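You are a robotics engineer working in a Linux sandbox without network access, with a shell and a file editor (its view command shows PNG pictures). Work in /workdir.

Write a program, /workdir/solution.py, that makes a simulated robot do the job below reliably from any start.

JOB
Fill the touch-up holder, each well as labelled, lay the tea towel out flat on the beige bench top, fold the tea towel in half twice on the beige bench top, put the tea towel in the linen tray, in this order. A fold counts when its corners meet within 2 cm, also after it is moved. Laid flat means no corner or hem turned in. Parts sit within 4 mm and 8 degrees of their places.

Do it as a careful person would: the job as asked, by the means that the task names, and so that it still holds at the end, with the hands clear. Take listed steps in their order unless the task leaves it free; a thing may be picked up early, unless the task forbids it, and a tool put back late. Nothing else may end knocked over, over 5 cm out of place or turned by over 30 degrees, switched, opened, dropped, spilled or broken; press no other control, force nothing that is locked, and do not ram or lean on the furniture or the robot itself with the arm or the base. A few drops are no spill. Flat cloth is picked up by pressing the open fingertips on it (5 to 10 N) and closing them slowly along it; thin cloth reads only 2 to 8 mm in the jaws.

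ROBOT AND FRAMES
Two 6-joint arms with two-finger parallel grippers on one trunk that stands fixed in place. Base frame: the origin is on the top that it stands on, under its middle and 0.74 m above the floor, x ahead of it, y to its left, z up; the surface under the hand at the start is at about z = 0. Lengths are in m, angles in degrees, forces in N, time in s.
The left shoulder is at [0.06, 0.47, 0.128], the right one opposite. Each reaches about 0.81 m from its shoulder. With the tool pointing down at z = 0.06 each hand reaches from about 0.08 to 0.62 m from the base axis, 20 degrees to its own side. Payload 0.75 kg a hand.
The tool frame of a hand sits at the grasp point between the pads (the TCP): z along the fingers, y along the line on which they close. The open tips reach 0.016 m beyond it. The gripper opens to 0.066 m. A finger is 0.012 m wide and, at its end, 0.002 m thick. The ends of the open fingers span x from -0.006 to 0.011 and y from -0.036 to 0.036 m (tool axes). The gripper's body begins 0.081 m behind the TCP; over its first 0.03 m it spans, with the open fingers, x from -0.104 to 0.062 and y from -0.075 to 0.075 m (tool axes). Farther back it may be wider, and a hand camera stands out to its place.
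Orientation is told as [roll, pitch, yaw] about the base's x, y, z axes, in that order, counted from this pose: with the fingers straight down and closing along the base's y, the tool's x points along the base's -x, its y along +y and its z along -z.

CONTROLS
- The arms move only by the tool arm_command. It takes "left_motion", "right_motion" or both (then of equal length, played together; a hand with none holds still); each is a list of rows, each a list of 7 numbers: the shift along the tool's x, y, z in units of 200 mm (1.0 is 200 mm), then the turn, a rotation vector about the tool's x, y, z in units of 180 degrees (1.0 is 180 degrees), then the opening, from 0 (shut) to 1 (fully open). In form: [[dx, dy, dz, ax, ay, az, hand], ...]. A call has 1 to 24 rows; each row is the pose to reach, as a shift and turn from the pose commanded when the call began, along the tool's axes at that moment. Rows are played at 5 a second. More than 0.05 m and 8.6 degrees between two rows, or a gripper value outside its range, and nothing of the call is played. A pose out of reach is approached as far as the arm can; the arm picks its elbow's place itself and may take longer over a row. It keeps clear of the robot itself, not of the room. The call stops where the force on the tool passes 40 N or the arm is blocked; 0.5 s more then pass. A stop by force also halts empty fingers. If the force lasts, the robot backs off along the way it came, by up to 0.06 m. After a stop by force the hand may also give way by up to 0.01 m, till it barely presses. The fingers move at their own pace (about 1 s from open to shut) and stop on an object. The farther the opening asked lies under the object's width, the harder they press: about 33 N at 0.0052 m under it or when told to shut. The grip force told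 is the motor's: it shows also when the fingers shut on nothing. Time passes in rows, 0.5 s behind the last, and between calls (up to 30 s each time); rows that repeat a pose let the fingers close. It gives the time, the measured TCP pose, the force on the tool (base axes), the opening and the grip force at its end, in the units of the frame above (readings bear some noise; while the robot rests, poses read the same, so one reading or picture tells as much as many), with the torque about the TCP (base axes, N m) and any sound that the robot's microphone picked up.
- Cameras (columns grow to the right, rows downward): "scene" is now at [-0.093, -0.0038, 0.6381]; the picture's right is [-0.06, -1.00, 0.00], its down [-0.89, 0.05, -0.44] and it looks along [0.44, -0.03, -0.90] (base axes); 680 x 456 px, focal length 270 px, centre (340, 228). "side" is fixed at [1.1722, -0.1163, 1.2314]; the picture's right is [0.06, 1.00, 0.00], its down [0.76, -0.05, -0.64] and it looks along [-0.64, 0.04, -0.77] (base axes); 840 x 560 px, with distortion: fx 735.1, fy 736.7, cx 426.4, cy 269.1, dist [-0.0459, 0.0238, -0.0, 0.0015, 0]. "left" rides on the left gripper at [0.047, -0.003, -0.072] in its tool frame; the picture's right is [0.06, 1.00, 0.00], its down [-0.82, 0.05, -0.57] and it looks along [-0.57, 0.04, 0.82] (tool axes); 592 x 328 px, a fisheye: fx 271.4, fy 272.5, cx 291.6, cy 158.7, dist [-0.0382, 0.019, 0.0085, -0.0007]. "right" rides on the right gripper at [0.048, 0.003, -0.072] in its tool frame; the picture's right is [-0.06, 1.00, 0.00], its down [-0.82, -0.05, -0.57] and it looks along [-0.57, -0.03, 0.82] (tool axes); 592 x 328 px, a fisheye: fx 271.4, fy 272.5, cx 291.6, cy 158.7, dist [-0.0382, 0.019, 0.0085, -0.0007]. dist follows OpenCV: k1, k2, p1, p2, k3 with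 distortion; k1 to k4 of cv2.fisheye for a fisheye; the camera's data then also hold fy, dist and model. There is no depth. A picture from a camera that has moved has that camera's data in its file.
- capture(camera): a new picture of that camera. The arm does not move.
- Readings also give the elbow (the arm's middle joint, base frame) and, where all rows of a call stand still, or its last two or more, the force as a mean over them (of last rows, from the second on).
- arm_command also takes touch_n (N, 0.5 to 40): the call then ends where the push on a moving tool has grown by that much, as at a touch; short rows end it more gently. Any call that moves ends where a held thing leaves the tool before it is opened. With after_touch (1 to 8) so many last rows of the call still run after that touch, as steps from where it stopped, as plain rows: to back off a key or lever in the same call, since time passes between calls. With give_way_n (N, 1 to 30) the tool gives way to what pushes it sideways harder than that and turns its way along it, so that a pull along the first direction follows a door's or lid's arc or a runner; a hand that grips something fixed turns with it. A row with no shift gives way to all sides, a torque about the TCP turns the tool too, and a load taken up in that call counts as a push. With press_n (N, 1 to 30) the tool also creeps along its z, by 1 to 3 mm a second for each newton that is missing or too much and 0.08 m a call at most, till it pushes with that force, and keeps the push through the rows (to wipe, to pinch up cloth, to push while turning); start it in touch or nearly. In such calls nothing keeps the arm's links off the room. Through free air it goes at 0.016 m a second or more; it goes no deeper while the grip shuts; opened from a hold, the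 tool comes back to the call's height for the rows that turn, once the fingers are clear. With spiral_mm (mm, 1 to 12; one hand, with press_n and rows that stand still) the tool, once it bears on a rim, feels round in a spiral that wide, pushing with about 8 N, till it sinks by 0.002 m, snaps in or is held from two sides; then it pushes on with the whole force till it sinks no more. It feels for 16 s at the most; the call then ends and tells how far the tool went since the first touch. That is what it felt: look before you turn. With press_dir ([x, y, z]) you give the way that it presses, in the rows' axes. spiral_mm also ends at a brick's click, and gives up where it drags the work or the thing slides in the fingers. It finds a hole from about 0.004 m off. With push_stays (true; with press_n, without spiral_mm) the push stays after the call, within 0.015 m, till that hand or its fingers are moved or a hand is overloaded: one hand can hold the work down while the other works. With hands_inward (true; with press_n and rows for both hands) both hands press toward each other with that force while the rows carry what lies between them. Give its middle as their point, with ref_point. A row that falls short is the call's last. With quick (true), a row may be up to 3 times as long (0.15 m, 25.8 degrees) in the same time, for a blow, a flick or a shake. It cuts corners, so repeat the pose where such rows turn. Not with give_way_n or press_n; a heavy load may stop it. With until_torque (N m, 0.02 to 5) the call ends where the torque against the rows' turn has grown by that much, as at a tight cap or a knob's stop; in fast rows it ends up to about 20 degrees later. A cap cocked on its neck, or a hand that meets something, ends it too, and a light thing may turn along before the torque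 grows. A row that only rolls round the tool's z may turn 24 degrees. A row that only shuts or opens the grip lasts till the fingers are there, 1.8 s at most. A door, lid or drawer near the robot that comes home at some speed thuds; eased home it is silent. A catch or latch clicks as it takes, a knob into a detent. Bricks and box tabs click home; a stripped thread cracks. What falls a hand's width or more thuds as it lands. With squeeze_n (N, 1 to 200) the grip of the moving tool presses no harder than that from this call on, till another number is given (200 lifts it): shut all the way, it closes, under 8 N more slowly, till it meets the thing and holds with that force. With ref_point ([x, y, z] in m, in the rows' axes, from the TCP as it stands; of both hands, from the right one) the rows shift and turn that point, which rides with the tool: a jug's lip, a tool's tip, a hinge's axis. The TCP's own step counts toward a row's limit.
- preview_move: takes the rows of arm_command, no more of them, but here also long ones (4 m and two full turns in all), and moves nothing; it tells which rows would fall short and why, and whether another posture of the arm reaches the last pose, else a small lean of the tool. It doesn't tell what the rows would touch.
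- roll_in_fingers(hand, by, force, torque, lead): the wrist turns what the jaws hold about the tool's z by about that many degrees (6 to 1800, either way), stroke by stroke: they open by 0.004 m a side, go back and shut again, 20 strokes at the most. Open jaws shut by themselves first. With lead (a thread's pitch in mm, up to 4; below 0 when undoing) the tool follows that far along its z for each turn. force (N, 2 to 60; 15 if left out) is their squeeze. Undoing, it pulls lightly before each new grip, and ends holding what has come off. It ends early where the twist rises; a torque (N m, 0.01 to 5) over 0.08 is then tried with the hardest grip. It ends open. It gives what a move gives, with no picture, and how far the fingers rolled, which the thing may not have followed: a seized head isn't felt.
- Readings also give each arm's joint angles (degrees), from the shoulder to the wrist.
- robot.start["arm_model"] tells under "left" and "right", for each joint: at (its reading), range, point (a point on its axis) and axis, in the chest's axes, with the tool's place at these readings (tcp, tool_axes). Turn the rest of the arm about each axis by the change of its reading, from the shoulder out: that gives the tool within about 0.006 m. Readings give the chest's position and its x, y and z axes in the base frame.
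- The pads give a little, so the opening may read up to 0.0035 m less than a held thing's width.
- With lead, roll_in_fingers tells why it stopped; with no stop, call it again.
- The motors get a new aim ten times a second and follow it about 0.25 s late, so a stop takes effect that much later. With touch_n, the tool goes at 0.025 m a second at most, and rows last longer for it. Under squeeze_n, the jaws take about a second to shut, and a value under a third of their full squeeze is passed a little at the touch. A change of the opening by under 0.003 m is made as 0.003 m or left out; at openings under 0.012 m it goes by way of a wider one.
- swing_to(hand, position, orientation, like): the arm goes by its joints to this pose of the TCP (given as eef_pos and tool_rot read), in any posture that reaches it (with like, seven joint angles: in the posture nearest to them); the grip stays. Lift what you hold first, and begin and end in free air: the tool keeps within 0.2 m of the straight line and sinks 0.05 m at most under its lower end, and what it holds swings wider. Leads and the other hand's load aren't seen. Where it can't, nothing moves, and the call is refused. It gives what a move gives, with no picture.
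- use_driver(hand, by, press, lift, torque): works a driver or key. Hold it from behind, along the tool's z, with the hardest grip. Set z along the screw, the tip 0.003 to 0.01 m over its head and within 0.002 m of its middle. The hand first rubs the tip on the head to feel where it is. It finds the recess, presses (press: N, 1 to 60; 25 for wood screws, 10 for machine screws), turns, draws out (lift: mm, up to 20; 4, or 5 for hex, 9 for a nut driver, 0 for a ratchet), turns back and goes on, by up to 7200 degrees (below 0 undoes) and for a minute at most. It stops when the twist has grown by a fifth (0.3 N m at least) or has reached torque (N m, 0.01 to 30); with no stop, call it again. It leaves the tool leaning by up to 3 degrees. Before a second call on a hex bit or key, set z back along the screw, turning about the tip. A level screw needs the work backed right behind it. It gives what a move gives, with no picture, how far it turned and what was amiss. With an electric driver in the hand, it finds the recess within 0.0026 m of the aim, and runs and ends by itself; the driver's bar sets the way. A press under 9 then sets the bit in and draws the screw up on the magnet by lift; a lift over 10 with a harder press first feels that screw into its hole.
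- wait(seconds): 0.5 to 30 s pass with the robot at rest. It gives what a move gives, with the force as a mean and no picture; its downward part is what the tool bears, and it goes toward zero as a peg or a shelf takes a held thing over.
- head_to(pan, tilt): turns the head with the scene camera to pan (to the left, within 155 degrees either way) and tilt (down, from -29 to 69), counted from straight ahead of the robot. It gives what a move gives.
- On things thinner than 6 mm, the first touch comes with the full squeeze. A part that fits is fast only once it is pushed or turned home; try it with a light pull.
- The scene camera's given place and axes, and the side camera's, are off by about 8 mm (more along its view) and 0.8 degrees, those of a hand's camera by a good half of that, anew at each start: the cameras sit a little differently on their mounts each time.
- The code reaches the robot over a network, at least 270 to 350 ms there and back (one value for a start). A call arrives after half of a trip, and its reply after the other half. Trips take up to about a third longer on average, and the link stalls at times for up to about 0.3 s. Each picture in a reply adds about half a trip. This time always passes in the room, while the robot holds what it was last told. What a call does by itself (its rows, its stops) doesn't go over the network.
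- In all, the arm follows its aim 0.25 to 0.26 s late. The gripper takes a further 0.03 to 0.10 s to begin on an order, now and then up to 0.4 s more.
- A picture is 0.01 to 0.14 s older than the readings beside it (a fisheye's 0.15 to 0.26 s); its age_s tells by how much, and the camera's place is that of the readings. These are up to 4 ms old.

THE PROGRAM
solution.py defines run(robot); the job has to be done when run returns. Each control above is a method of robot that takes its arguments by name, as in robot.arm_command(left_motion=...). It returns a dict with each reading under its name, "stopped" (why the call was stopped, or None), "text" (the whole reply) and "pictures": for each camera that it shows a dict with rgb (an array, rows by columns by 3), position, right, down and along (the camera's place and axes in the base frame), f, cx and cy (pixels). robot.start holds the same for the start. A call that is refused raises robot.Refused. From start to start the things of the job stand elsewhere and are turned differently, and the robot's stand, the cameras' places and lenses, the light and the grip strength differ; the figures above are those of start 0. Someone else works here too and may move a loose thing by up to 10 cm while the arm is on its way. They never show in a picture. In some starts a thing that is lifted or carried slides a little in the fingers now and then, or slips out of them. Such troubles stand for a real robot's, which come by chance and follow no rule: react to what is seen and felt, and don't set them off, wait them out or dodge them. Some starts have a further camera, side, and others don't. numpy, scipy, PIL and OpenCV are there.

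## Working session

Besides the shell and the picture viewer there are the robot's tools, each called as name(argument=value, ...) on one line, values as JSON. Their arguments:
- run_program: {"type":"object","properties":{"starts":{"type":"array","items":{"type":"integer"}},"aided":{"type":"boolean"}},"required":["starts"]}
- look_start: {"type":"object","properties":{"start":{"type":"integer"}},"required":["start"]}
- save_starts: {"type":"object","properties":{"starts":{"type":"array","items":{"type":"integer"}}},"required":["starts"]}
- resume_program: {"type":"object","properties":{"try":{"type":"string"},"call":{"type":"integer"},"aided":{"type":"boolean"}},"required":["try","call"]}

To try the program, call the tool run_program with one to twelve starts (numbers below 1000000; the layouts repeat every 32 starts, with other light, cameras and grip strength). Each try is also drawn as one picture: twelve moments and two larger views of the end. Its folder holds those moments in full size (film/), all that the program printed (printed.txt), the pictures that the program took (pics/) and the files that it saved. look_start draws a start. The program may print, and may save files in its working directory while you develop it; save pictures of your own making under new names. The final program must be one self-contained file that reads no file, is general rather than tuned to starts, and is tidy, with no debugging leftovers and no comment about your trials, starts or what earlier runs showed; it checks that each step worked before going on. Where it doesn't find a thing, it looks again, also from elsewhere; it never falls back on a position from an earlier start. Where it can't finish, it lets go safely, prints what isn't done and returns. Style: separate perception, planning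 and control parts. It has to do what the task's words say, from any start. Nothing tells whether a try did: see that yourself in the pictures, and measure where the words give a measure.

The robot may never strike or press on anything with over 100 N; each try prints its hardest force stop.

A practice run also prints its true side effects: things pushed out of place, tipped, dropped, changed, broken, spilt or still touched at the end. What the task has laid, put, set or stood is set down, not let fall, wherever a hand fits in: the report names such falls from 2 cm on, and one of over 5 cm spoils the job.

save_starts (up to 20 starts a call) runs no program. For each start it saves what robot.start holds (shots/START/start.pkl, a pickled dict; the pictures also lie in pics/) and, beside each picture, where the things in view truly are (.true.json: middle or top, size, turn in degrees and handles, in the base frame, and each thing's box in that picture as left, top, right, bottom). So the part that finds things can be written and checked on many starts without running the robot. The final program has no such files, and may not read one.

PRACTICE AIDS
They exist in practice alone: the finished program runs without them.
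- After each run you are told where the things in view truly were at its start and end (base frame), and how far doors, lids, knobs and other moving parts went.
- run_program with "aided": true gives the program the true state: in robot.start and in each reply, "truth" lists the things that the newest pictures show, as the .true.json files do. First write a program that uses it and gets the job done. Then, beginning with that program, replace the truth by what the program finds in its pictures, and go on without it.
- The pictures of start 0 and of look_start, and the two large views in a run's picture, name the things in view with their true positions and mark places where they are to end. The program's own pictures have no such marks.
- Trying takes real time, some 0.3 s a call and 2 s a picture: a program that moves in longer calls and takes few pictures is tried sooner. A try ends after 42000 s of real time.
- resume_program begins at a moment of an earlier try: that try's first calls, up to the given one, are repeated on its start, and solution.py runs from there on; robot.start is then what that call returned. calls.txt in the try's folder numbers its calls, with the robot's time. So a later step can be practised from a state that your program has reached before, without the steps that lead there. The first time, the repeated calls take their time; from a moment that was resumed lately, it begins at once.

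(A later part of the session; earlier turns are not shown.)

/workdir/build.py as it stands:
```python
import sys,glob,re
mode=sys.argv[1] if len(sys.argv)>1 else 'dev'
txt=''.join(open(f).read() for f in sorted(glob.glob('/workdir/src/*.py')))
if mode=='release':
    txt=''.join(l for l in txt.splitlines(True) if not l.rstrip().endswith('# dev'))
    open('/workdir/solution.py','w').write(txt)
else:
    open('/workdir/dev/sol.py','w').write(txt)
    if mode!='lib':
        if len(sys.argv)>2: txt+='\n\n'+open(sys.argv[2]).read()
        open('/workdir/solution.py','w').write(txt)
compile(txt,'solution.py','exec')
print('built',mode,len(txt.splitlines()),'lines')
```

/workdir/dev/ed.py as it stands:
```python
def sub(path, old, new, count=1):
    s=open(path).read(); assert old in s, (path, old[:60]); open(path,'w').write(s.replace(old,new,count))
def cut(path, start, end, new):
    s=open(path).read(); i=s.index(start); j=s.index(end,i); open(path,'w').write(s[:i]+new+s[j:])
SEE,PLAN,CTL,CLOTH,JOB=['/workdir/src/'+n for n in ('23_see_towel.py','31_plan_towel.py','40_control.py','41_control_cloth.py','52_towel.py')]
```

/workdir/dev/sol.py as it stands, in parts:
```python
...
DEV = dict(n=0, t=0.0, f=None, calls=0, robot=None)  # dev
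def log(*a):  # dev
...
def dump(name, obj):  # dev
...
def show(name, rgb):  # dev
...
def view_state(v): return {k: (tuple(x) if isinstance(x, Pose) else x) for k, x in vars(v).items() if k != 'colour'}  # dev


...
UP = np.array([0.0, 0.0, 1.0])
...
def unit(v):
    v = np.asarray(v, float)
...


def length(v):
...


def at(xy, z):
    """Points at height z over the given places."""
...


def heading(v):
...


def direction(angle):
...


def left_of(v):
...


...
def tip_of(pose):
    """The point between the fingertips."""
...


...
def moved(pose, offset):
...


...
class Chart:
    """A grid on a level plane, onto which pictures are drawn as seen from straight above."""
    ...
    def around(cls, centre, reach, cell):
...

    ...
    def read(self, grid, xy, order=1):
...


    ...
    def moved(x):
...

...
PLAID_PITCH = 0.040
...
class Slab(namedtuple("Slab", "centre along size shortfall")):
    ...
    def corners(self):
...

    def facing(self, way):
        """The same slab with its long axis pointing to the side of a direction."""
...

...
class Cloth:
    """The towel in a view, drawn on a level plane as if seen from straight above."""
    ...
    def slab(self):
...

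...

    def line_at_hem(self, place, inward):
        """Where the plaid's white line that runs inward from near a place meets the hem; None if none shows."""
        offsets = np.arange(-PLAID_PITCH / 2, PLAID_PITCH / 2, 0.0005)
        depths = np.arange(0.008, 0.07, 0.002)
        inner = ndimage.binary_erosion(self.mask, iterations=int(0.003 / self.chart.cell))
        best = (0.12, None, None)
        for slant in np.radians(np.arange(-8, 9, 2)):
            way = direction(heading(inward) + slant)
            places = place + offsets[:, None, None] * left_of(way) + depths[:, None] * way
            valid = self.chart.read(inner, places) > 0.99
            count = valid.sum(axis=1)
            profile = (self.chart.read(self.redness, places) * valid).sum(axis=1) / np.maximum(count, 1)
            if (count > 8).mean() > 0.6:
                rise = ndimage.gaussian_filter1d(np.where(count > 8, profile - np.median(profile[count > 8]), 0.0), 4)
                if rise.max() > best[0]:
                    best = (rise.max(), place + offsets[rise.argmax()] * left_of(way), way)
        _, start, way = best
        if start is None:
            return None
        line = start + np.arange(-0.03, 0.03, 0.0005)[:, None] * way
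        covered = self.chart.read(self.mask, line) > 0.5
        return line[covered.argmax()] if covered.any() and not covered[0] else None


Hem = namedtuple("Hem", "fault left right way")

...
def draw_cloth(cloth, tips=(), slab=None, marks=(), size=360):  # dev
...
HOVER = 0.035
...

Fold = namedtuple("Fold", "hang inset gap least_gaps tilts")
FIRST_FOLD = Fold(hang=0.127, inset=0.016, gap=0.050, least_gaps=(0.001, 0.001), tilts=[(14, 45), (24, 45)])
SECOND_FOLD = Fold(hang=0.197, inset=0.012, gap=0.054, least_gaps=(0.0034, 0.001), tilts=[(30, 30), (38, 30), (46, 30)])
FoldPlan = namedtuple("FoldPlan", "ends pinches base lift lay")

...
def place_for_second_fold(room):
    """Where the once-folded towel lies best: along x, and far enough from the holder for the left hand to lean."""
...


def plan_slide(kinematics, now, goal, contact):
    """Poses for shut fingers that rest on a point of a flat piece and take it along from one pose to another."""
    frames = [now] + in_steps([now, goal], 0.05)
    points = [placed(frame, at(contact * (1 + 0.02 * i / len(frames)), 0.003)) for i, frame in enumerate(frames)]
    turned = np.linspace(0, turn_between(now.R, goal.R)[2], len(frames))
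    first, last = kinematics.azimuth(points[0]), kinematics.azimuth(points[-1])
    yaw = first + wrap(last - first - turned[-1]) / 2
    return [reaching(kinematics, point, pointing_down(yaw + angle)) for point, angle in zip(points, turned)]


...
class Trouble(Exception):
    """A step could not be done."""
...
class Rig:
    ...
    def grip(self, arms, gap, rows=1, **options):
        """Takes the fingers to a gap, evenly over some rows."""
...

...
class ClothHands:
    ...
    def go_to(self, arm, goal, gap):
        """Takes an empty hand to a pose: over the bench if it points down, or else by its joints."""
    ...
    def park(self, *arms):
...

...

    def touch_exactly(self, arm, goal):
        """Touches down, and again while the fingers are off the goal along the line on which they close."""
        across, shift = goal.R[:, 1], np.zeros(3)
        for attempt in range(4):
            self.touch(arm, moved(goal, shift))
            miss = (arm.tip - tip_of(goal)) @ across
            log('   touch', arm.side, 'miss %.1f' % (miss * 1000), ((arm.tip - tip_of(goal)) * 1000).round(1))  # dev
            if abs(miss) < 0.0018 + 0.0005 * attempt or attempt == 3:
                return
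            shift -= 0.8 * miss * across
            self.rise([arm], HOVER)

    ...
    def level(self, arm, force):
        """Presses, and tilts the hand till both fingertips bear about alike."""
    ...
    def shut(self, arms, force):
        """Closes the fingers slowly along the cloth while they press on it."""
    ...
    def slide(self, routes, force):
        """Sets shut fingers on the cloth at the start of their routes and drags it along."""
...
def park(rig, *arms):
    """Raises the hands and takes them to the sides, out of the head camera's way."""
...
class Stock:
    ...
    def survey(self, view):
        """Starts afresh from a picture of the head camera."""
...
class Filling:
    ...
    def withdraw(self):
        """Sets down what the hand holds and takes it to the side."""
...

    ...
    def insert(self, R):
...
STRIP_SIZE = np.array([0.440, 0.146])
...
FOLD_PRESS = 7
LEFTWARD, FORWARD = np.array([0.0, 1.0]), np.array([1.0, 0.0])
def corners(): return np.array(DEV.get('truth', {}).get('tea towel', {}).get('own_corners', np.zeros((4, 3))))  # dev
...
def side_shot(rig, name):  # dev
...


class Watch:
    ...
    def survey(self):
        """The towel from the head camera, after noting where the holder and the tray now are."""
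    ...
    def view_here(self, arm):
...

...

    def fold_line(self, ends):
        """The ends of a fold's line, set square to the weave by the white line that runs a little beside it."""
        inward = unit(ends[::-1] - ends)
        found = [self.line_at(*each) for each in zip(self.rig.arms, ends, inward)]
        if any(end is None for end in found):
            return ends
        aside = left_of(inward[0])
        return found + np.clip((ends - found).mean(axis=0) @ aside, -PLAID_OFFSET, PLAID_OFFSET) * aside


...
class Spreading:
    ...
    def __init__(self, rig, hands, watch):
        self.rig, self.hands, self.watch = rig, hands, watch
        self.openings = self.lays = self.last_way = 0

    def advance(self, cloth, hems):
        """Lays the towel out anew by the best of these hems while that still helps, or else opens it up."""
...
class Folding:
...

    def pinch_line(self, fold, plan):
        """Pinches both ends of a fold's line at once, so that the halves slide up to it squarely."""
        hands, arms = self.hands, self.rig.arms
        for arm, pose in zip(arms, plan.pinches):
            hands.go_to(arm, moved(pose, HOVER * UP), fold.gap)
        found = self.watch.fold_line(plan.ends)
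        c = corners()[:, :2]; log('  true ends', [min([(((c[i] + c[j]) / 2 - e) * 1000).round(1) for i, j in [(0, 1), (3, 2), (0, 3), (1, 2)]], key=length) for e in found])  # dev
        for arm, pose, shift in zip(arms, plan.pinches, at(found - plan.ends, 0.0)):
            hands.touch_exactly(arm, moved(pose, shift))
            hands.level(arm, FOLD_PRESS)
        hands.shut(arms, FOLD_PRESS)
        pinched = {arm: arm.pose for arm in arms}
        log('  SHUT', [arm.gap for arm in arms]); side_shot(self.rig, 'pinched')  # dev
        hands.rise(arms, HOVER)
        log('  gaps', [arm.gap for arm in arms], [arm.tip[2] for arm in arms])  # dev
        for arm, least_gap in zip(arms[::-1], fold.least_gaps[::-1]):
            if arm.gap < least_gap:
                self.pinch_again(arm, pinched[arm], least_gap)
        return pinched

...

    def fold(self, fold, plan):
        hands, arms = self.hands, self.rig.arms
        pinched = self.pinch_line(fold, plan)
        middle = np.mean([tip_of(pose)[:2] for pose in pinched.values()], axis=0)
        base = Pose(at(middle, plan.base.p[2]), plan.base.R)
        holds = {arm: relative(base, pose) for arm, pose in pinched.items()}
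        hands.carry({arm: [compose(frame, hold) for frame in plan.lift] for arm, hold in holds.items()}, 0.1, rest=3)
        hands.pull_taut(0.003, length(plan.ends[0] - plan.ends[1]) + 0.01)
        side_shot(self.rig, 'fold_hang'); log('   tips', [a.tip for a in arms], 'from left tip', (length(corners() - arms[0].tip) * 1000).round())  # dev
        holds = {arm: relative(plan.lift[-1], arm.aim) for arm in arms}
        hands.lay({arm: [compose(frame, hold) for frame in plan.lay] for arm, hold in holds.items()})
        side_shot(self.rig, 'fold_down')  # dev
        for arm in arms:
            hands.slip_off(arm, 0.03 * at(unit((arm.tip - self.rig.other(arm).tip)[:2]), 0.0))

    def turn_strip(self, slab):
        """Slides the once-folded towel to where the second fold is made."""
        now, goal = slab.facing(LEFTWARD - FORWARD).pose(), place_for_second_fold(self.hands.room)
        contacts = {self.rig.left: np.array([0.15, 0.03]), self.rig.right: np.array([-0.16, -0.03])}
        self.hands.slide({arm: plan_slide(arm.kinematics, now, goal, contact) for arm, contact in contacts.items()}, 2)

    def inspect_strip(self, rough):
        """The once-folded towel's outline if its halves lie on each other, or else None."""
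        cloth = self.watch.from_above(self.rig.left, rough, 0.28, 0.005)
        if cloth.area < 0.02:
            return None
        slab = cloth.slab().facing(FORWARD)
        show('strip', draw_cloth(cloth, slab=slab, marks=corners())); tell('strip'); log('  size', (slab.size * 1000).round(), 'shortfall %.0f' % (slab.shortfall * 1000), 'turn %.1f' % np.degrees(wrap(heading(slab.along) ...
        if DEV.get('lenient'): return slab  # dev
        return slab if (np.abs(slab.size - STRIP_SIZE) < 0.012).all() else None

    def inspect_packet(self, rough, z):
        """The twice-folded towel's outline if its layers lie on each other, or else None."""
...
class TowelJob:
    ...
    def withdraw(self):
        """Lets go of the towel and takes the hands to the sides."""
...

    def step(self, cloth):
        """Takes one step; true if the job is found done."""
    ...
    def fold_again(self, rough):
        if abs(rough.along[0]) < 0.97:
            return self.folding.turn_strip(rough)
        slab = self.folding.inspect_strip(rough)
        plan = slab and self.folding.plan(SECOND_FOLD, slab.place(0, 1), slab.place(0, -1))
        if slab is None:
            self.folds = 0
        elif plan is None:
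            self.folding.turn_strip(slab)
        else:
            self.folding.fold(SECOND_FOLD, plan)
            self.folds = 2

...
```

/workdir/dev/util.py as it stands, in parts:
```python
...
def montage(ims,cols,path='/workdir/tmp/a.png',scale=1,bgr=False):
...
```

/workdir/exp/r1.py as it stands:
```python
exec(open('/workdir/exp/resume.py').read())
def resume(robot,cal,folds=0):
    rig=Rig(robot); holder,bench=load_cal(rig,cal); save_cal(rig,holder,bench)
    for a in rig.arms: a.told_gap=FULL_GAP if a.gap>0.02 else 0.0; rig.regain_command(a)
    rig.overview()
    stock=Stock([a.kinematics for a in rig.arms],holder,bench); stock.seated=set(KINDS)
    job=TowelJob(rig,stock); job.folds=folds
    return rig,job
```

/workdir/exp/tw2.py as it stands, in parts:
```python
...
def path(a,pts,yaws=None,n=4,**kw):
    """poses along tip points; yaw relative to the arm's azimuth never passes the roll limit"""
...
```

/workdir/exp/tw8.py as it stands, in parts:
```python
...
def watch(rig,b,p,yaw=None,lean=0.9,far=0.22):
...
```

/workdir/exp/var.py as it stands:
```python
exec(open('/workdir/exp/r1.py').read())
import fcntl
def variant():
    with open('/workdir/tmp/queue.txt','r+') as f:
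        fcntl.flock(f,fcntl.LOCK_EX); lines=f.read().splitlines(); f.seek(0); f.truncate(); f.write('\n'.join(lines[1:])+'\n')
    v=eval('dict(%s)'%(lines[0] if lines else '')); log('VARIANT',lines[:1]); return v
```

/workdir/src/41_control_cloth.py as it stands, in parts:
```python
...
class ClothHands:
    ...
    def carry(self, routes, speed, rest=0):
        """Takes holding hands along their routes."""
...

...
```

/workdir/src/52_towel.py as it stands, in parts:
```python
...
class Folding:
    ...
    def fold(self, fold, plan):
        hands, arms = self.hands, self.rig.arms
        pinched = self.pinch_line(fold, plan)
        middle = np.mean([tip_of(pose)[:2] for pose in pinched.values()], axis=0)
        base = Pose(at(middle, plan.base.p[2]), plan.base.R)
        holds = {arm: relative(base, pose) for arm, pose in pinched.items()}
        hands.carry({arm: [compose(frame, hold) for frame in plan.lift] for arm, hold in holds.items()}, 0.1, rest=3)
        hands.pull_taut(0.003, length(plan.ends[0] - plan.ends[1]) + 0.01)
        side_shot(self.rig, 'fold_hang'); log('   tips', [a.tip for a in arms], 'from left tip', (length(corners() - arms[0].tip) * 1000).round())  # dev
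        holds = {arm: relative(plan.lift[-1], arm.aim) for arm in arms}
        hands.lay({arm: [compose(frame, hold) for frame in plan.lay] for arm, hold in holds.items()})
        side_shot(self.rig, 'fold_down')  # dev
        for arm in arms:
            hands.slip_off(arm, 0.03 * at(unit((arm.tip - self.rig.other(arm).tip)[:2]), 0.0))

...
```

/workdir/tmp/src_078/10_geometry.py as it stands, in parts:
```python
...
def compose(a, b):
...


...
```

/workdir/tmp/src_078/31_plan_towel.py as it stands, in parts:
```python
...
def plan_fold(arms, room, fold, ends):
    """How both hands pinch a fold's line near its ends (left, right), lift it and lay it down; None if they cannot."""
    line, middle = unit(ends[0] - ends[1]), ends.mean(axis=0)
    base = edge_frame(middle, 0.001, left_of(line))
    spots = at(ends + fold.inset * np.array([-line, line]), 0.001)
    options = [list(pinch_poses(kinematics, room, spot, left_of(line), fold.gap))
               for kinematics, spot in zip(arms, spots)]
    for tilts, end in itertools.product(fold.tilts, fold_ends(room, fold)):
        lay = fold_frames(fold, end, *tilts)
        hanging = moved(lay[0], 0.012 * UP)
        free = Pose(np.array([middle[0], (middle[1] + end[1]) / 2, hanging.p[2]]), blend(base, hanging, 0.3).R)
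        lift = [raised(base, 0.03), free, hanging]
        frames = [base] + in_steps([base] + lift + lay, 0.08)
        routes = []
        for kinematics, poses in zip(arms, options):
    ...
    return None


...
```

```bash
cd /workdir && cat > tmp/e2.py <<'E'
import sys; sys.path.insert(0,'/workdir/dev')
from ed import *
cut(SEE,"    def line_at_hem(self","Hem = namedtuple",'''    def white_line(self, place, inward, depths):
        """A point abreast of a place and the direction of the plaid's nearest white line that runs inward; or None."""
        offsets = np.arange(-PLAID_PITCH / 2, PLAID_PITCH / 2, 0.00025)
        inner = ndimage.binary_erosion(self.mask & self.seen, iterations=int(0.003 / self.chart.cell))
        best = (0.12, None)
        for slant in np.radians(np.arange(-8, 9)):
            way = direction(heading(inward) + slant)
            places = place + offsets[:, None, None] * left_of(way) + np.arange(*depths, 0.002)[:, None] * way
            valid = self.chart.read(inner, places) > 0.99
            count = valid.sum(axis=1)
            profile = (self.chart.read(self.redness, places) * valid).sum(axis=1) / np.maximum(count, 1)
            if (count > 8).mean() > 0.5:
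                rise = ndimage.gaussian_filter1d(np.where(count > 8, profile - np.median(profile[count > 8]), 0.0), 8)
                if rise.max() > best[0]:
                    best = (rise.max(), (place + offsets[rise.argmax()] * left_of(way), way))
        return best[1]

    def line_at_hem(self, place, inward):
        """Where the plaid's white line that runs inward from near a place meets the hem; None if none shows."""
        found = self.white_line(place, inward, (0.008, 0.07))
        if found is None:
            return None
        line = found[0] + np.arange(-0.03, 0.03, 0.0005)[:, None] * found[1]
        covered = self.chart.read(self.mask, line) > 0.5
        return line[covered.argmax()] if covered.any() and not covered[0] else None


''')
sub(JOB,"    def fold_line(self, ends):",'''    def beside_line(self, arm, inward):
        """How far left of the nearest white line the middle of two pressing fingertips is, looking inward; or None."""
        tip = arm.tip
        cloth = Cloth(self.view_here(arm), Chart.around(tip[:2], 0.07, 0.0005), tip[2])
        found = cloth.white_line(tip[:2], inward, (-0.01, 0.04))
        show('astride_' + arm.side, draw_cloth(cloth, marks=[tip] + ([found[0], found[0] + 0.04 * found[1]] if found else []))); dump('astride', dict(view=view_state(DEV['view']), colour=DEV['view'].colour.astype(np.float16), tip=tip, inward=inward, truth=corners()))  # dev
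        return found and (tip[:2] - found[0]) @ left_of(found[1])

    def fold_line(self, ends):''')
cut(JOB,"    def pinch_line(self","    def fold(self, fold, plan):",'''    def press_astride(self, arm, pose, inward, wanted=None, tolerance=0.0018):
        """Presses the open fingers down at a pose, and anew till they stand as wanted beside the white line."""
        aside = at(left_of(inward), 0.0)
        for attempt in range(4):
            self.hands.touch_exactly(arm, pose, tolerance)
            self.hands.level(arm, FOLD_PRESS)
            beside = self.watch.beside_line(arm, inward)
            log('  ASTRIDE', arm.side, None if beside is None else round(beside * 1000, 1), 'wanted', None if wanted is None else round(wanted * 1000, 1), 'by joints %.1f' % ((arm.tip - tip_of(pose)) @ aside * 1000))  # dev
            if beside is None or wanted is None or abs(beside - wanted) < tolerance + 0.0003 * attempt or attempt == 3:
                return beside
            pose = moved(pose, ((arm.tip - tip_of(pose)) @ aside + wanted - beside) * aside)
            self.hands.rise([arm], HOVER)

    def pinch_line(self, fold, plan):
        """Pinches both ends of a fold's line together, so that the halves slide up to it squarely."""
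        hands, arms = self.hands, self.rig.arms
        for arm, pose in zip(arms, plan.pinches):
            hands.go_to(arm, moved(pose, HOVER * UP), fold.gap)
        found = self.watch.fold_line(plan.ends)
        poses = [moved(pose, shift) for pose, shift in zip(plan.pinches, at(found - plan.ends, 0.0))]
        inward = unit(found[1] - found[0])
        beside = self.press_astride(arms[0], poses[0], inward)
        miss = (arms[0].tip - tip_of(poses[0]))[:2] @ left_of(inward)
        self.press_astride(arms[1], moved(poses[1], at(miss * left_of(inward), 0.0)), -inward,
                           beside and -beside, fold.tolerance)
        hands.shut(arms, FOLD_PRESS, fold.lead)
        log('  SHUT', [arm.gap for arm in arms]); side_shot(self.rig, 'pinched')  # dev
        if any(arm.gap < least_gap for arm, least_gap in zip(arms, fold.least_gaps)):
            self.rig.grip(arms, fold.gap, rows=12, press_n=FOLD_PRESS)
            hands.rise(arms, 0.05)
            self.rumpled = True
            raise Trouble("the fold's line was not pinched through all layers")
        pinched = {arm: arm.pose for arm in arms}
        for arm in arms * (fold is SECOND_FOLD): v = self.watch.view_here(arm); dump('shut', dict(view=view_state(v), colour=v.colour.astype(np.float16), tip=arm.tip, truth=corners()))  # dev
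        hands.rise(arms, HOVER)
        return pinched

''')
sub(JOB,'''        self.rig, self.hands, self.watch = rig, hands, watch

    def plan(self, fold''','''        self.rig, self.hands, self.watch = rig, hands, watch
        self.rumpled = False

    def plan(self, fold''')
cut(JOB,"    def turn_strip(self","    def inspect_strip",'''    def turn_strip(self, slab):
        """Slides the once-folded towel to where the second fold is made, and draws it to its full length."""
        now, goal = slab.facing(LEFTWARD - FORWARD).pose(), place_for_second_fold(self.hands.room)
        contacts = {self.rig.left: np.array([0.15, 0.03]), self.rig.right: np.array([-0.16, -0.03])}
        stretch = 0.02 + max(STRIP_SIZE[0] - slab.size[0], 0.0) / 0.31
        self.hands.slide({arm: plan_slide(arm.kinematics, now, goal, contact, stretch)
                          for arm, contact in contacts.items()}, 2)
        self.rumpled = False

''')
sub(JOB,"        if abs(rough.along[0]) < 0.97:\n","        if abs(rough.along[0]) < 0.97 or self.folding.rumpled:\n")
sub(PLAN,"def plan_slide(kinematics, now, goal, contact):","def plan_slide(kinematics, now, goal, contact, stretch=0.0):")
sub(PLAN,"contact * (1 + 0.02 * i / len(frames)), 0.003)) for i, frame in enumerate(frames)]","contact * scale, 0.003))\n              for scale, frame in zip(np.linspace(1, 1 + stretch, len(frames)), frames)]")
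cut(PLAN,'Fold = namedtuple("Fold"',"FoldPlan =",'''Fold = namedtuple("Fold", "hang inset gap tolerance lead least_gaps tilts")
FIRST_FOLD = Fold(hang=0.127, inset=0.016, gap=0.050, tolerance=0.0022, lead=0.0, least_gaps=(0.001, 0.001),
                  tilts=[(14, 45), (24, 45)])
SECOND_FOLD = Fold(hang=0.197, inset=0.012, gap=0.054, tolerance=0.0009, lead=0.012, least_gaps=(0.0034, 0.001),
                   tilts=[(30, 30), (38, 30), (46, 30)])
''')
sub(CLOTH,"def touch_exactly(self, arm, goal):","def touch_exactly(self, arm, goal, tolerance):")
sub(CLOTH,"if abs(miss) < 0.0018 + 0.0005 * attempt or","if abs(miss) < tolerance * (1 + 0.3 * attempt) or")
E
python3 tmp/e2.py; cat > exp/f2.py <<'E'
exec(open('/workdir/exp/var.py').read())
def run(robot):
    global SECOND_FOLD
    v=variant(); DEV['lenient']=True
    rig,job=resume(robot,'/workdir/runs/073_start3/d0043_cal.pkl',1)
    base=SECOND_FOLD=SECOND_FOLD._replace(**v.get('fold',{}))
    if v.get('undo'): SECOND_FOLD=base._replace(least_gaps=(0.02,0.02))
    for i in range(7):
        try:
            cloth=job.watch.survey()
            if job.folds==2: job.folding.inspect_packet(cloth.slab(),0); break
            if job.folds==0: break
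            job.step(cloth); job.hands.park(*rig.arms)
        except Trouble as t:
            log('TROUBLE',t); side_shot(rig,'trouble'); job.withdraw(); SECOND_FOLD=base
E
echo "undo=1" > tmp/queue.txt; python3 build.py dev exp/f2.py && python3 -m pyflakes dev/sol.py 2>/dev/null | head; cd dev; python3 t73.py 2>&1 | awk '{print $0}' | cut -c1-70 | head -12
```

```text
built dev 3108 lines
1 0065 err [-11.  -4.   7.] miss 1 moved [-1.  0.  1.] over eye 1 -1 f
1 0084 err [-6.  3.  8.] miss 0 moved [ 1. -2.  0.] over eye 4 6 from 
1 0099 err [ 3. 13. 12.] miss 22 moved [0. 0. 0.] over eye -23 -34 fro
1 0119 err [-14.  11.   7.] miss 12 moved [-1.  2.  1.] over eye -31 -
1 0139 err [-7. -3. 10.] miss 2 moved [3. 1. 0.] over eye -4 -13 from 
10 0058 err [ 3. -1.  2.] miss 1 moved [0. 0. 1.] over eye 17 8 from a
10 0073 err [5. 1. 3.] miss 1 moved [-1. -1.  1.] over eye 47 39 from 
10 0091 err [-13.  42.   9.] miss 39 moved [-3.  1.  0.] over eye 18 3
11 0057 err [3. 5. 3.] miss 1 moved [0. 0. 0.] over eye -2 -11 from ax
11 0077 err [ 16. -17.  21.] miss 2 moved [-2.  6.  1.] over eye -35 -
2 0059 none [ 0.368 -0.131  0.001]
20 0057 err [3. 1. 5.] miss 2 moved [ 0. -1.  0.] over eye 48 38 from 
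```

resume_program(try="073_start3", call=391, aided=true)

```text
start 3: the program ran to its end; ended at 956 s after 166 calls; force stops 0; side effects: none; picture: runs/079_start3/film.png
truly, at the start (base frame, m): cleaner bottle middle [0.02, 0.119, 0.053], turned 103.0 degrees; swab tube middle [0.246, 0.178, 0.043], turned -152.0 degrees; cavity paint pot middle [0.138, 0.194, 0.03], turned 89.0 degrees; primer pot middle [0.128, 0.013, 0.03], turned 33.0 degrees; thinner bottle middle [0.149, 0.367, 0.04], turned -27.0 degrees; polish jar middle [0.267, 0.046, 0.028], turned 110.0 degrees; grease pot middle [0.061, 0.225, 0.028], turned 131.0 degrees; brush tube middle [0.097, 0.32, 0.043], turned -17.0 degrees; sanding paste pot middle [0.368, 0.143, 0.028], turned -160.0 degrees; tea towel middle [0.422, -0.061, 0.026], its own corners [[0.414, -0.081, 0.001], [0.311, -0.14, 0.027], [0.391, 0.006, 0.001], [0.54, -0.034, 0.001]], 20% lying open; beige bench top top [0.21, -0.07, 0.0], turned 90.0 degrees; tray top [0.36, -0.465, 0.004], turned 90.0 degrees; touch-up holder middle [0.425, 0.27, 0.016], turned 90.0 degrees
truly, at the end (base frame, m): cleaner bottle middle [0.358, 0.211, 0.059], turned 108.0 degrees; swab tube middle [0.359, 0.27, 0.049], turned -129.0 degrees; cavity paint pot middle [0.36, 0.329, 0.036], turned 139.0 degrees; primer pot middle [0.42, 0.21, 0.036], turned 78.0 degrees; thinner bottle middle [0.421, 0.269, 0.046], turned -113.0 degrees; polish jar middle [0.421, 0.33, 0.034], turned 148.0 degrees; grease pot middle [0.48, 0.21, 0.034], turned -172.0 degrees; brush tube middle [0.48, 0.27, 0.049], turned 32.0 degrees; sanding paste pot middle [0.482, 0.33, 0.034], turned -132.0 degrees; tea towel middle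 [0.258, -0.003, 0.003], its own corners [[0.346, 0.069, 0.004], [0.369, 0.049, 0.004], [0.362, 0.076, 0.003], [0.359, 0.076, 0.001]], 27% lying open; beige bench top top [0.21, -0.07, 0.0], turned 90.0 degrees; tray top [0.36, -0.465, 0.004], turned 90.0 degrees; touch-up holder middle [0.425, 0.27, 0.016], turned 90.0 degrees; steel parts dish middle [0.07, 0.76, 0.191], turned 90.0 degrees
s on the row's line, as far along as the tool got
[115 871]    touch right miss -0.9 [0.9 3.1 4.1]
[117 874]    level right -1.04/-1.83/3 -0.30/-0.45/8 at [ 0.3062 -0.0748  0.0047]
[118 874]   ASTRIDE right -10.8 wanted -8.0 by joints -2.2
[122 880]    touch right miss -3.2 [3.3 5.1 7.4]
[125 884]    touch right miss -1.4 [1.6 7.4 6.5]
[128 889]    touch right miss 1.2 [-1.   6.2  9.3]
[130 892]    level right -1.46/-1.55/6 -0.30/-0.22/9 at [ 0.3026 -0.0748  0.0049]
[131 892]   ASTRIDE right -7.0 wanted -8.0 by joints 0.8
[132 898]   SHUT [0.0099, 0.0034]
[133 898] pinched TRUE [[493, 33, 3], [499, 31, 1], [102, 39, 1], [101, 40, 3]] 01 7 32 2 03 392 12 397 02 391 13 398 open 0.45 top 0.024
[143 914]    pull [0.098 0.099 0.101] [ 3.4  7.6 12.2] 0.0041 0.0034
[144 914] fold_hang TRUE [[486, 57, 32], [483, 31, 6], [474, 61, 5], [469, 61, 6]] 01 37 32 5 03 31 12 31 02 30 13 33 open 0.06 top 0.227
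[144 914]    tips [array([0.4784, 0.0398, 0.2171]), array([ 0.4797, -0.0611,  0.2159])] from left tip [186. 211. 213. 212.]
[145 916]      lay [462.  40. 203.] [463. -60. 193.] want z 212 0.0041 0.0034
[146 917]      lay [441.  40. 201.] [443. -61. 193.] want z 199 0.0041 0.0034
[147 918]      lay [411.  40. 188.] [413. -60. 181.] want z 186 0.0041 0.0034
[148 920]      lay [380.  40. 176.] [382. -61. 169.] want z 174 0.0041 0.0034
[149 921]      lay [349.  40. 164.] [352. -61. 157.] want z 162 0.0041 0.0034
[150 923]      lay [322.  41. 140.] [323. -61. 134.] want z 139 0.0041 0.0034
[151 924]      lay [293.  41. 118.] [295. -61. 112.] want z 116 0.0041 0.0031
[152 926]      lay [266.  41.  99.] [268. -60.  94.] want z 93 0.0041 0.0031
[153 927]      lay [239.  40.  82.] [241. -60.  72.] want z 71 0.0041 0.0031
[154 929]      lay [212.  40.  49.] [214. -60.  41.] want z 48 0.0041 0.0031
[155 930]      lay [184.  40.  27.] [186. -60.  20.] want z 27 0.0041 0.0031
[156 931]      lay [174.  39.  21.] [175. -59.  13.] want z 21 0.0044 0.0034
[157 931] fold_down TRUE [[346, 70, 4], [369, 48, 4], [364, 75, 3], [360, 75, 1]] 01 32 32 4 03 15 12 27 02 19 13 29 open 0.24 top 0.028
[164 950] holder search [0.078 0.432 0.   ] 0.0 0.3964247405529022
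[164 950]   holder fit [ 1.3 -6.4 -3.4] [ 0.02 -0.02  0.7 ] fits 5 of 105 hold 2.0
[164 950]   tray [ 0.35  -0.466  0.   ] -1.0 0.78
[166 955] packet TRUE [[346, 69, 4], [369, 49, 4], [362, 76, 3], [359, 76, 1]] 01 30 32 4 03 15 12 28 02 17 13 29 open 0.27 top 0.02
[166 955]   size [217. 153.] shortfall 8 turn 0.8 [ 0.258  -0.0088]
```

```bash
cd /workdir && grep -v "stopped\| lay \|holder\|tray" runs/079_start3/log.txt | cut -c1-190 | head -52; ls runs/079_start3/*.jpg | xargs -n1 basename | tr '\n' ' '; python3 - <<'E'
import cv2,glob,numpy as np,sys
sys.path.insert(0,'/workdir/dev')
from util import montage
ims=[]
for f in sorted(glob.glob('/workdir/runs/079_start3/v*')):
    if any(k in f for k in ('astride','strip','packet','pinched','trouble','hang')):
        im=cv2.imread(f)[...,::-1]
        if 'side' in f: im=im[120:400,150:430]
        s=270/max(im.shape[:2]); im=cv2.resize(im,None,fx=s,fy=s,interpolation=cv2.INTER_AREA).copy(); cv2.putText(im,f.split('/')[-1][1:-4],(3,14),0,0.45,(255,255,0),1); ims.append(im)
montage(ims,5)
E
```

```text
v0004_survey.jpg v0023_survey.jpg v0025_strip.jpg v0028_line_left.jpg v0029_line_right.jpg v0038_astride_left.jpg v0048_astride_right.jpg v0061_astride_right.jpg v0071_astride_right.jpg v0073_pinched_side.jpg v0078_trouble_side.jpg v0082_survey.jpg v0095_survey.jpg v0097_strip.jpg v0100_line_left.jpg v0101_line_right.jpg v0109_astride_left.jpg v0118_astride_right.jpg v0131_astride_right.jpg v0133_pinched_side.jpg v0144_fold_hang_side.jpg v0157_fold_down_side.jpg v0166_packet.jpg grep: runs/079_start3/log.txt: No such file or directory
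```

View /workdir/tmp/a.png

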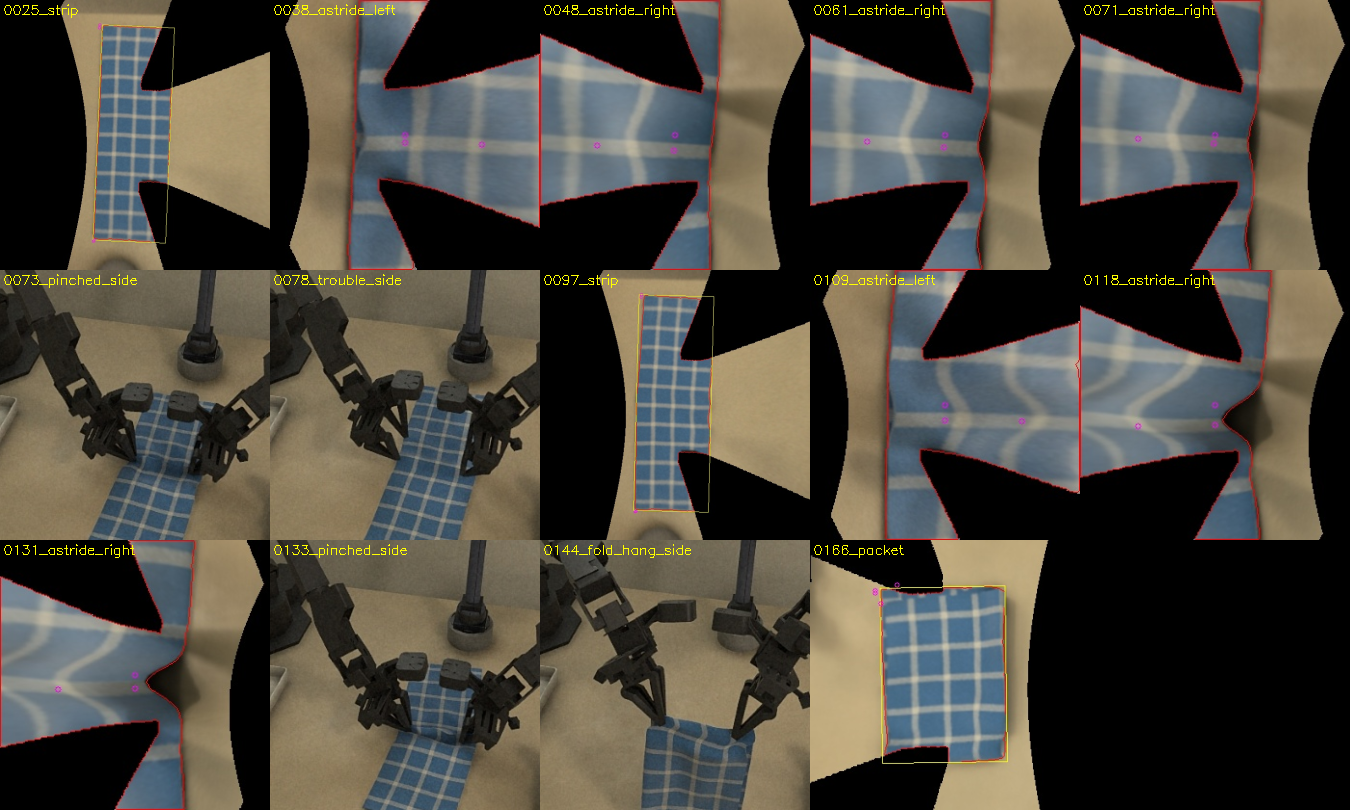

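```bash
cd /workdir && grep -v "stopped\| lay \|holder\|tray" runs/079_start3/printed.txt | cut -c1-180 | sed -n 8,52p; sed -i "s/; log('VARIANT',lines\[:1\])/; print('VARIANT',lines[:1])/" exp/var.py; ls runs/079_start3/pics | tail -24 | grep png | tr '\n' ' '
```

```text
[25 717]    fold plan (30, 30) [ 0.178 -0.01 ] [array([ 25., -92.]), array([30., 88.])] room [0.022, 0.03] margin [0.2, 0.06]
[28 724]   line left [-2.7  5.5]
[29 724]   line right [ 4.  -1.9]
[31 728]    touch left miss 4.5 [ 4.3 -5.2 10.9]
[34 733]    touch left miss -1.5 [-1.7 -4.2 10.5]
[37 737]    level left 1.43/1.24/9 0.28/-0.90/7 0.37/0.40/8 at [0.3136 0.0217 0.0107]
[38 737]   ASTRIDE left 4.2 wanted None by joints -1.1
[40 741]    touch right miss -1.1 [1.2 3.2 3.4]
[44 747]    touch right miss -1.1 [1.2 3.2 3.6]
[47 752]    level right -1.11/-1.03/4 -0.12/-0.53/10 0.14/0.35/8 at [ 0.3103 -0.0853  0.0047]
[48 752]   ASTRIDE right -8.3 wanted -4.2 by joints -2.5
[52 758]    touch right miss -2.0 [2.1 1.9 5. ]
[55 762]    touch right miss -1.9 [2.2 7.3 4.9]
[58 767]    touch right miss -0.4 [0.6 6.7 9.2]
[60 770]    level right -1.70/-1.31/7 0.05/0.34/8 at [ 0.3074 -0.0851  0.005 ]
[61 770]   ASTRIDE right -6.5 wanted -4.2 by joints -1.1
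[65 776]    touch right miss -4.1 [4.4 5.4 9. ]
[68 781]    touch right miss -0.2 [0.4 6.3 5.1]
[70 784]    level right -1.62/-1.09/11 0.06/0.04/8 at [ 0.3047 -0.0853  0.0047]
[71 784]   ASTRIDE right -4.8 wanted -4.2 by joints 0.5
[72 789]   SHUT [0.0048, 0.0034]
[73 789] pinched TRUE [[505, 27, 3], [511, 26, 1], [114, 52, 1], [113, 54, 3]] 01 6 32 3 03 393 12 398 02 392 13 399 open 0.46 top 0.024
[77 797] TROUBLE the fold's line was not pinched through all layers
[78 797] trouble TRUE [[517, 35, 3], [523, 34, 1], [92, 53, 1], [91, 55, 3]] 01 6 32 3 03 426 12 431 02 425 13 433 open 0.5 top 0.011
[82 807] STEP folds 1 TRUE [[517, 35, 3], [523, 34, 1], [92, 53, 1], [91, 55, 3]] 01 6 32 3 03 426 12 431 02 425 13 433 open 0.5 top 0.011
[82 807]   head size [437. 158.] shortfall 12 area 0.065 [ 0.3026 -0.028 ] lane -0.090
[95 837] STEP folds 1 TRUE [[519, 41, 3], [524, 40, 1], [90, 51, 1], [89, 53, 3]] 01 5 32 3 03 430 12 434 02 429 13 435 open 0.51 top 0.009
[95 837]   head size [439. 156.] shortfall 10 area 0.066 [ 0.3029 -0.0274] lane -0.090
[97 842] strip TRUE [[519, 41, 3], [524, 40, 1], [90, 51, 1], [89, 53, 3]] 01 5 32 3 03 430 12 434 02 429 13 435 open 0.51 top 0.009
[97 842]   size [432. 150.] shortfall 11 turn -1.5 [ 0.3059 -0.025 ]
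[97 842]    fold plan (30, 30) [ 0.178 -0.01 ] [array([ 25., -91.]), array([30., 89.])] room [0.023, 0.03] margin [0.2, 0.06]
[100 849]   line left [-3.2  5.5]
[101 849]   line right [5.9 6.6]
[103 854]    touch left miss 4.9 [ 4.8 -4.3 10.3]
[106 858]    touch left miss 0.9 [ 0.7 -7.2 13.1]
[108 861]    level left 2.11/1.10/8 0.34/-0.36/7 at [0.3089 0.0235 0.0105]
[109 861]   ASTRIDE left 8.0 wanted None by joints 0.7
[111 865]    touch right miss -1.3 [1.4 4.2 3.6]
[115 871]    touch right miss -0.9 [0.9 3.1 4.1]
[117 874]    level right -1.04/-1.83/3 -0.30/-0.45/8 at [ 0.3062 -0.0748  0.0047]
[118 874]   ASTRIDE right -10.8 wanted -8.0 by joints -2.2
[122 880]    touch right miss -3.2 [3.3 5.1 7.4]
[125 884]    touch right miss -1.4 [1.6 7.4 6.5]
[128 889]    touch right miss 1.2 [-1.   6.2  9.3]
[130 892]    level right -1.46/-1.55/6 -0.30/-0.22/9 at [ 0.3026 -0.0748  0.0049]
545_left.png 546_right.png 554_left.png 563_right.png 577_right.png 579_side.png 580_left.png 581_right.png 590_side.png 604_side.png 611_scene.png 613_right.png 
```

```bash
cd /workdir && python3 - <<'E'
import cv2,glob,numpy as np,sys
sys.path.insert(0,'/workdir/dev')
from util import montage
P='/workdir/runs/079_start3/pics/'
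ims=[cv2.resize(cv2.imread(P+f)[200:480,330:560,::-1],None,fx=2,fy=2,interpolation=cv2.INTER_CUBIC) for f in ('579_side.png','590_side.png','604_side.png')]
ims.append(cv2.resize(cv2.imread(P+'613_right.png')[0:190,150:380,::-1],None,fx=2,fy=2,interpolation=cv2.INTER_CUBIC))
for k in ('fold_hang','fold_down'):
    f=sorted(glob.glob('/workdir/runs/073_start3/v*%s*'%k))[-1]; ims.append(cv2.resize(cv2.imread(f)[140:420,200:430,::-1],None,fx=2,fy=2,interpolation=cv2.INTER_CUBIC))
montage(ims,3)
E
```

```text
(no output)
```

View /workdir/tmp/a.png

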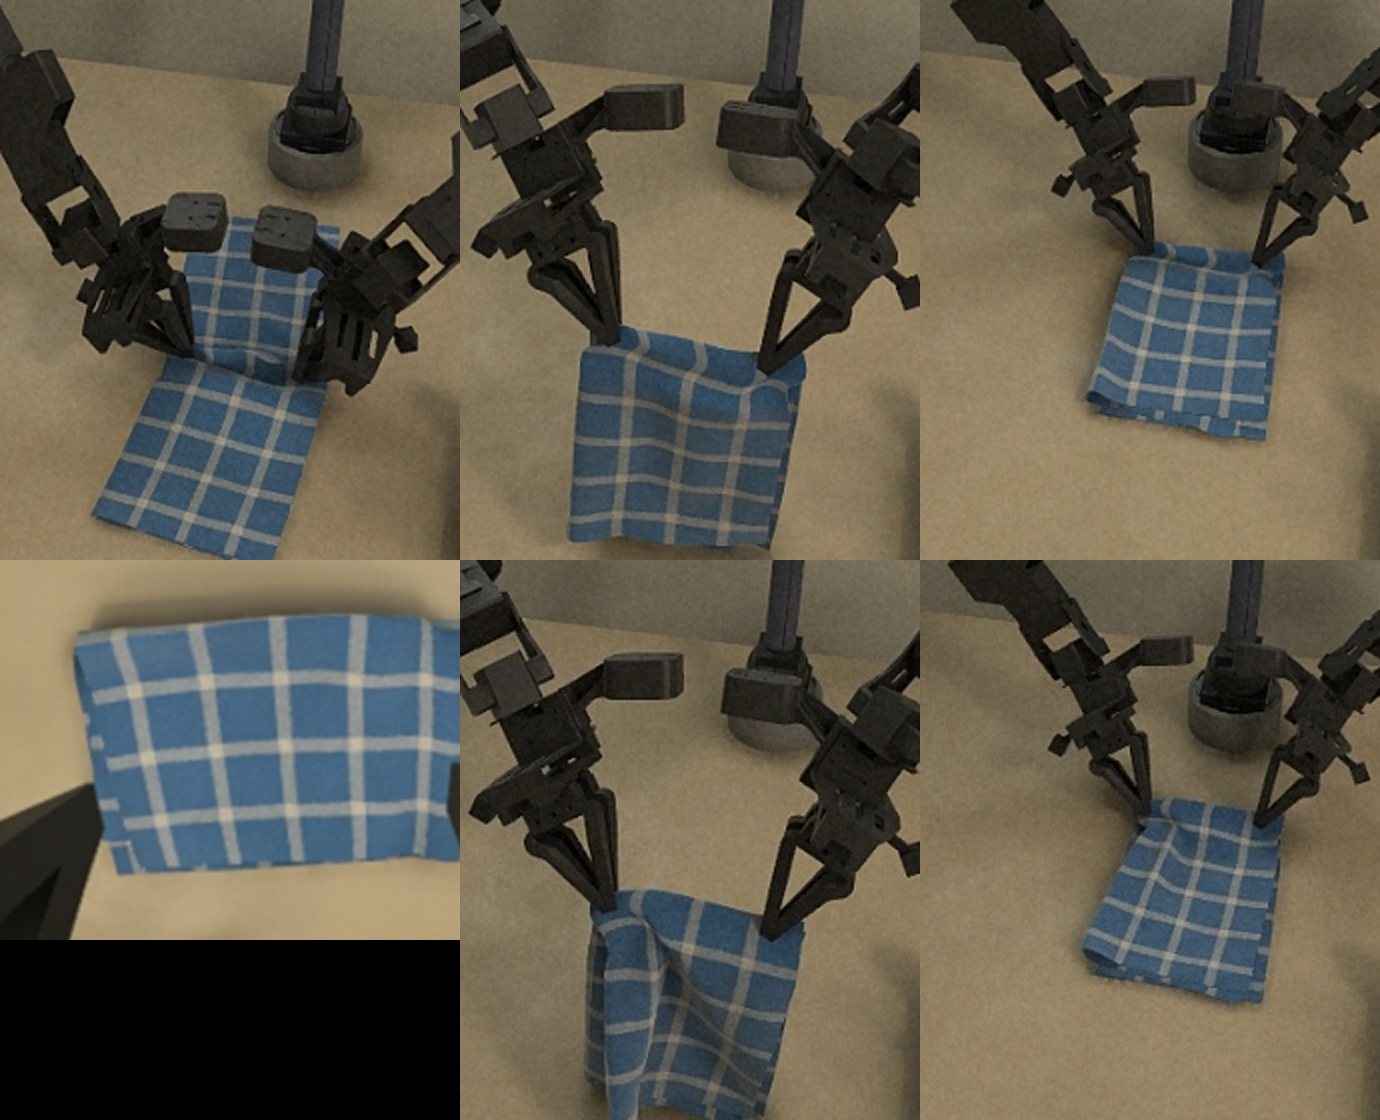

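```bash
cd /workdir && cat > tmp/e3.py <<'E'
import sys; sys.path.insert(0,'/workdir/dev')
from ed import *
sub(PLAN,"(middle[1] + end[1]) / 2, hanging.p[2]]), blend","(middle[1] + end[1]) / 2, fold.hang + 0.075]), blend")
sub(JOB,"        hands.carry({arm: [compose(frame, hold) for frame in plan.lift] for arm, hold in holds.items()}, 0.1, rest=3)\n",
"""        if DEV.get('steps'):  # dev
            for frame in plan.lift[1:-1:2]: hands.carry({arm: [compose(frame, hold)] for arm, hold in holds.items()}, 0.1); side_shot(self.rig, 'lift'); log('    ', [a.tip for a in arms])  # dev
            plan = plan._replace(lift=plan.lift[-1:])  # dev
        hands.carry({arm: [compose(frame, hold) for frame in plan.lift] for arm, hold in holds.items()}, 0.1, rest=3)
""")
E
python3 tmp/e3.py; sed -i "s/DEV\['lenient'\]=True/DEV['lenient']=True; DEV.update(v)/" exp/f2.py; echo "steps=1" > tmp/queue.txt; python3 build.py dev exp/f2.py
```

```text
built dev 3111 lines
```

resume_program(try="073_start3", call=391, aided=true)

```text
start 3: the program ran to its end; ended at 866 s after 123 calls; force stops 0; side effects: none; picture: runs/080_start3/film.png
truly, at the start (base frame, m): cleaner bottle middle [0.02, 0.119, 0.053], turned 103.0 degrees; swab tube middle [0.246, 0.178, 0.043], turned -152.0 degrees; cavity paint pot middle [0.138, 0.194, 0.03], turned 89.0 degrees; primer pot middle [0.128, 0.013, 0.03], turned 33.0 degrees; thinner bottle middle [0.149, 0.367, 0.04], turned -27.0 degrees; polish jar middle [0.267, 0.046, 0.028], turned 110.0 degrees; grease pot middle [0.061, 0.225, 0.028], turned 131.0 degrees; brush tube middle [0.097, 0.32, 0.043], turned -17.0 degrees; sanding paste pot middle [0.368, 0.143, 0.028], turned -160.0 degrees; tea towel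 middle [0.422, -0.061, 0.026], its own corners [[0.414, -0.081, 0.001], [0.311, -0.14, 0.027], [0.391, 0.006, 0.001], [0.54, -0.034, 0.001]], 20% lying open; beige bench top top [0.21, -0.07, 0.0], turned 90.0 degrees; tray top [0.36, -0.465, 0.004], turned 90.0 degrees; touch-up holder middle [0.425, 0.27, 0.016], turned 90.0 degrees
truly, at the end (base frame, m): cleaner bottle middle [0.358, 0.211, 0.059], turned 108.0 degrees; swab tube middle [0.359, 0.27, 0.049], turned -129.0 degrees; cavity paint pot middle [0.36, 0.329, 0.036], turned 139.0 degrees; primer pot middle [0.42, 0.21, 0.036], turned 78.0 degrees; thinner bottle middle [0.421, 0.269, 0.046], turned -113.0 degrees; polish jar middle [0.421, 0.33, 0.034], turned 148.0 degrees; grease pot middle [0.48, 0.21, 0.034], turned -172.0 degrees; brush tube middle [0.48, 0.27, 0.049], turned 32.0 degrees; sanding paste pot middle [0.482, 0.33, 0.034], turned -132.0 degrees; tea towel middle [0.265, 0.0, 0.004], its own corners [[0.354, 0.086, 0.001], [0.374, 0.068, 0.003], [0.37, 0.066, 0.002], [0.366, 0.067, 0.001]], 27% lying open; beige bench top top [0.21, -0.07, 0.0], turned 90.0 degrees; tray top [0.36, -0.465, 0.004], turned 90.0 degrees; touch-up holder middle [0.425, 0.27, 0.016], turned 90.0 degrees; steel parts dish middle [0.07, 0.76, 0.191], turned 90.0 degrees
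VARIANT ['steps=1']
```

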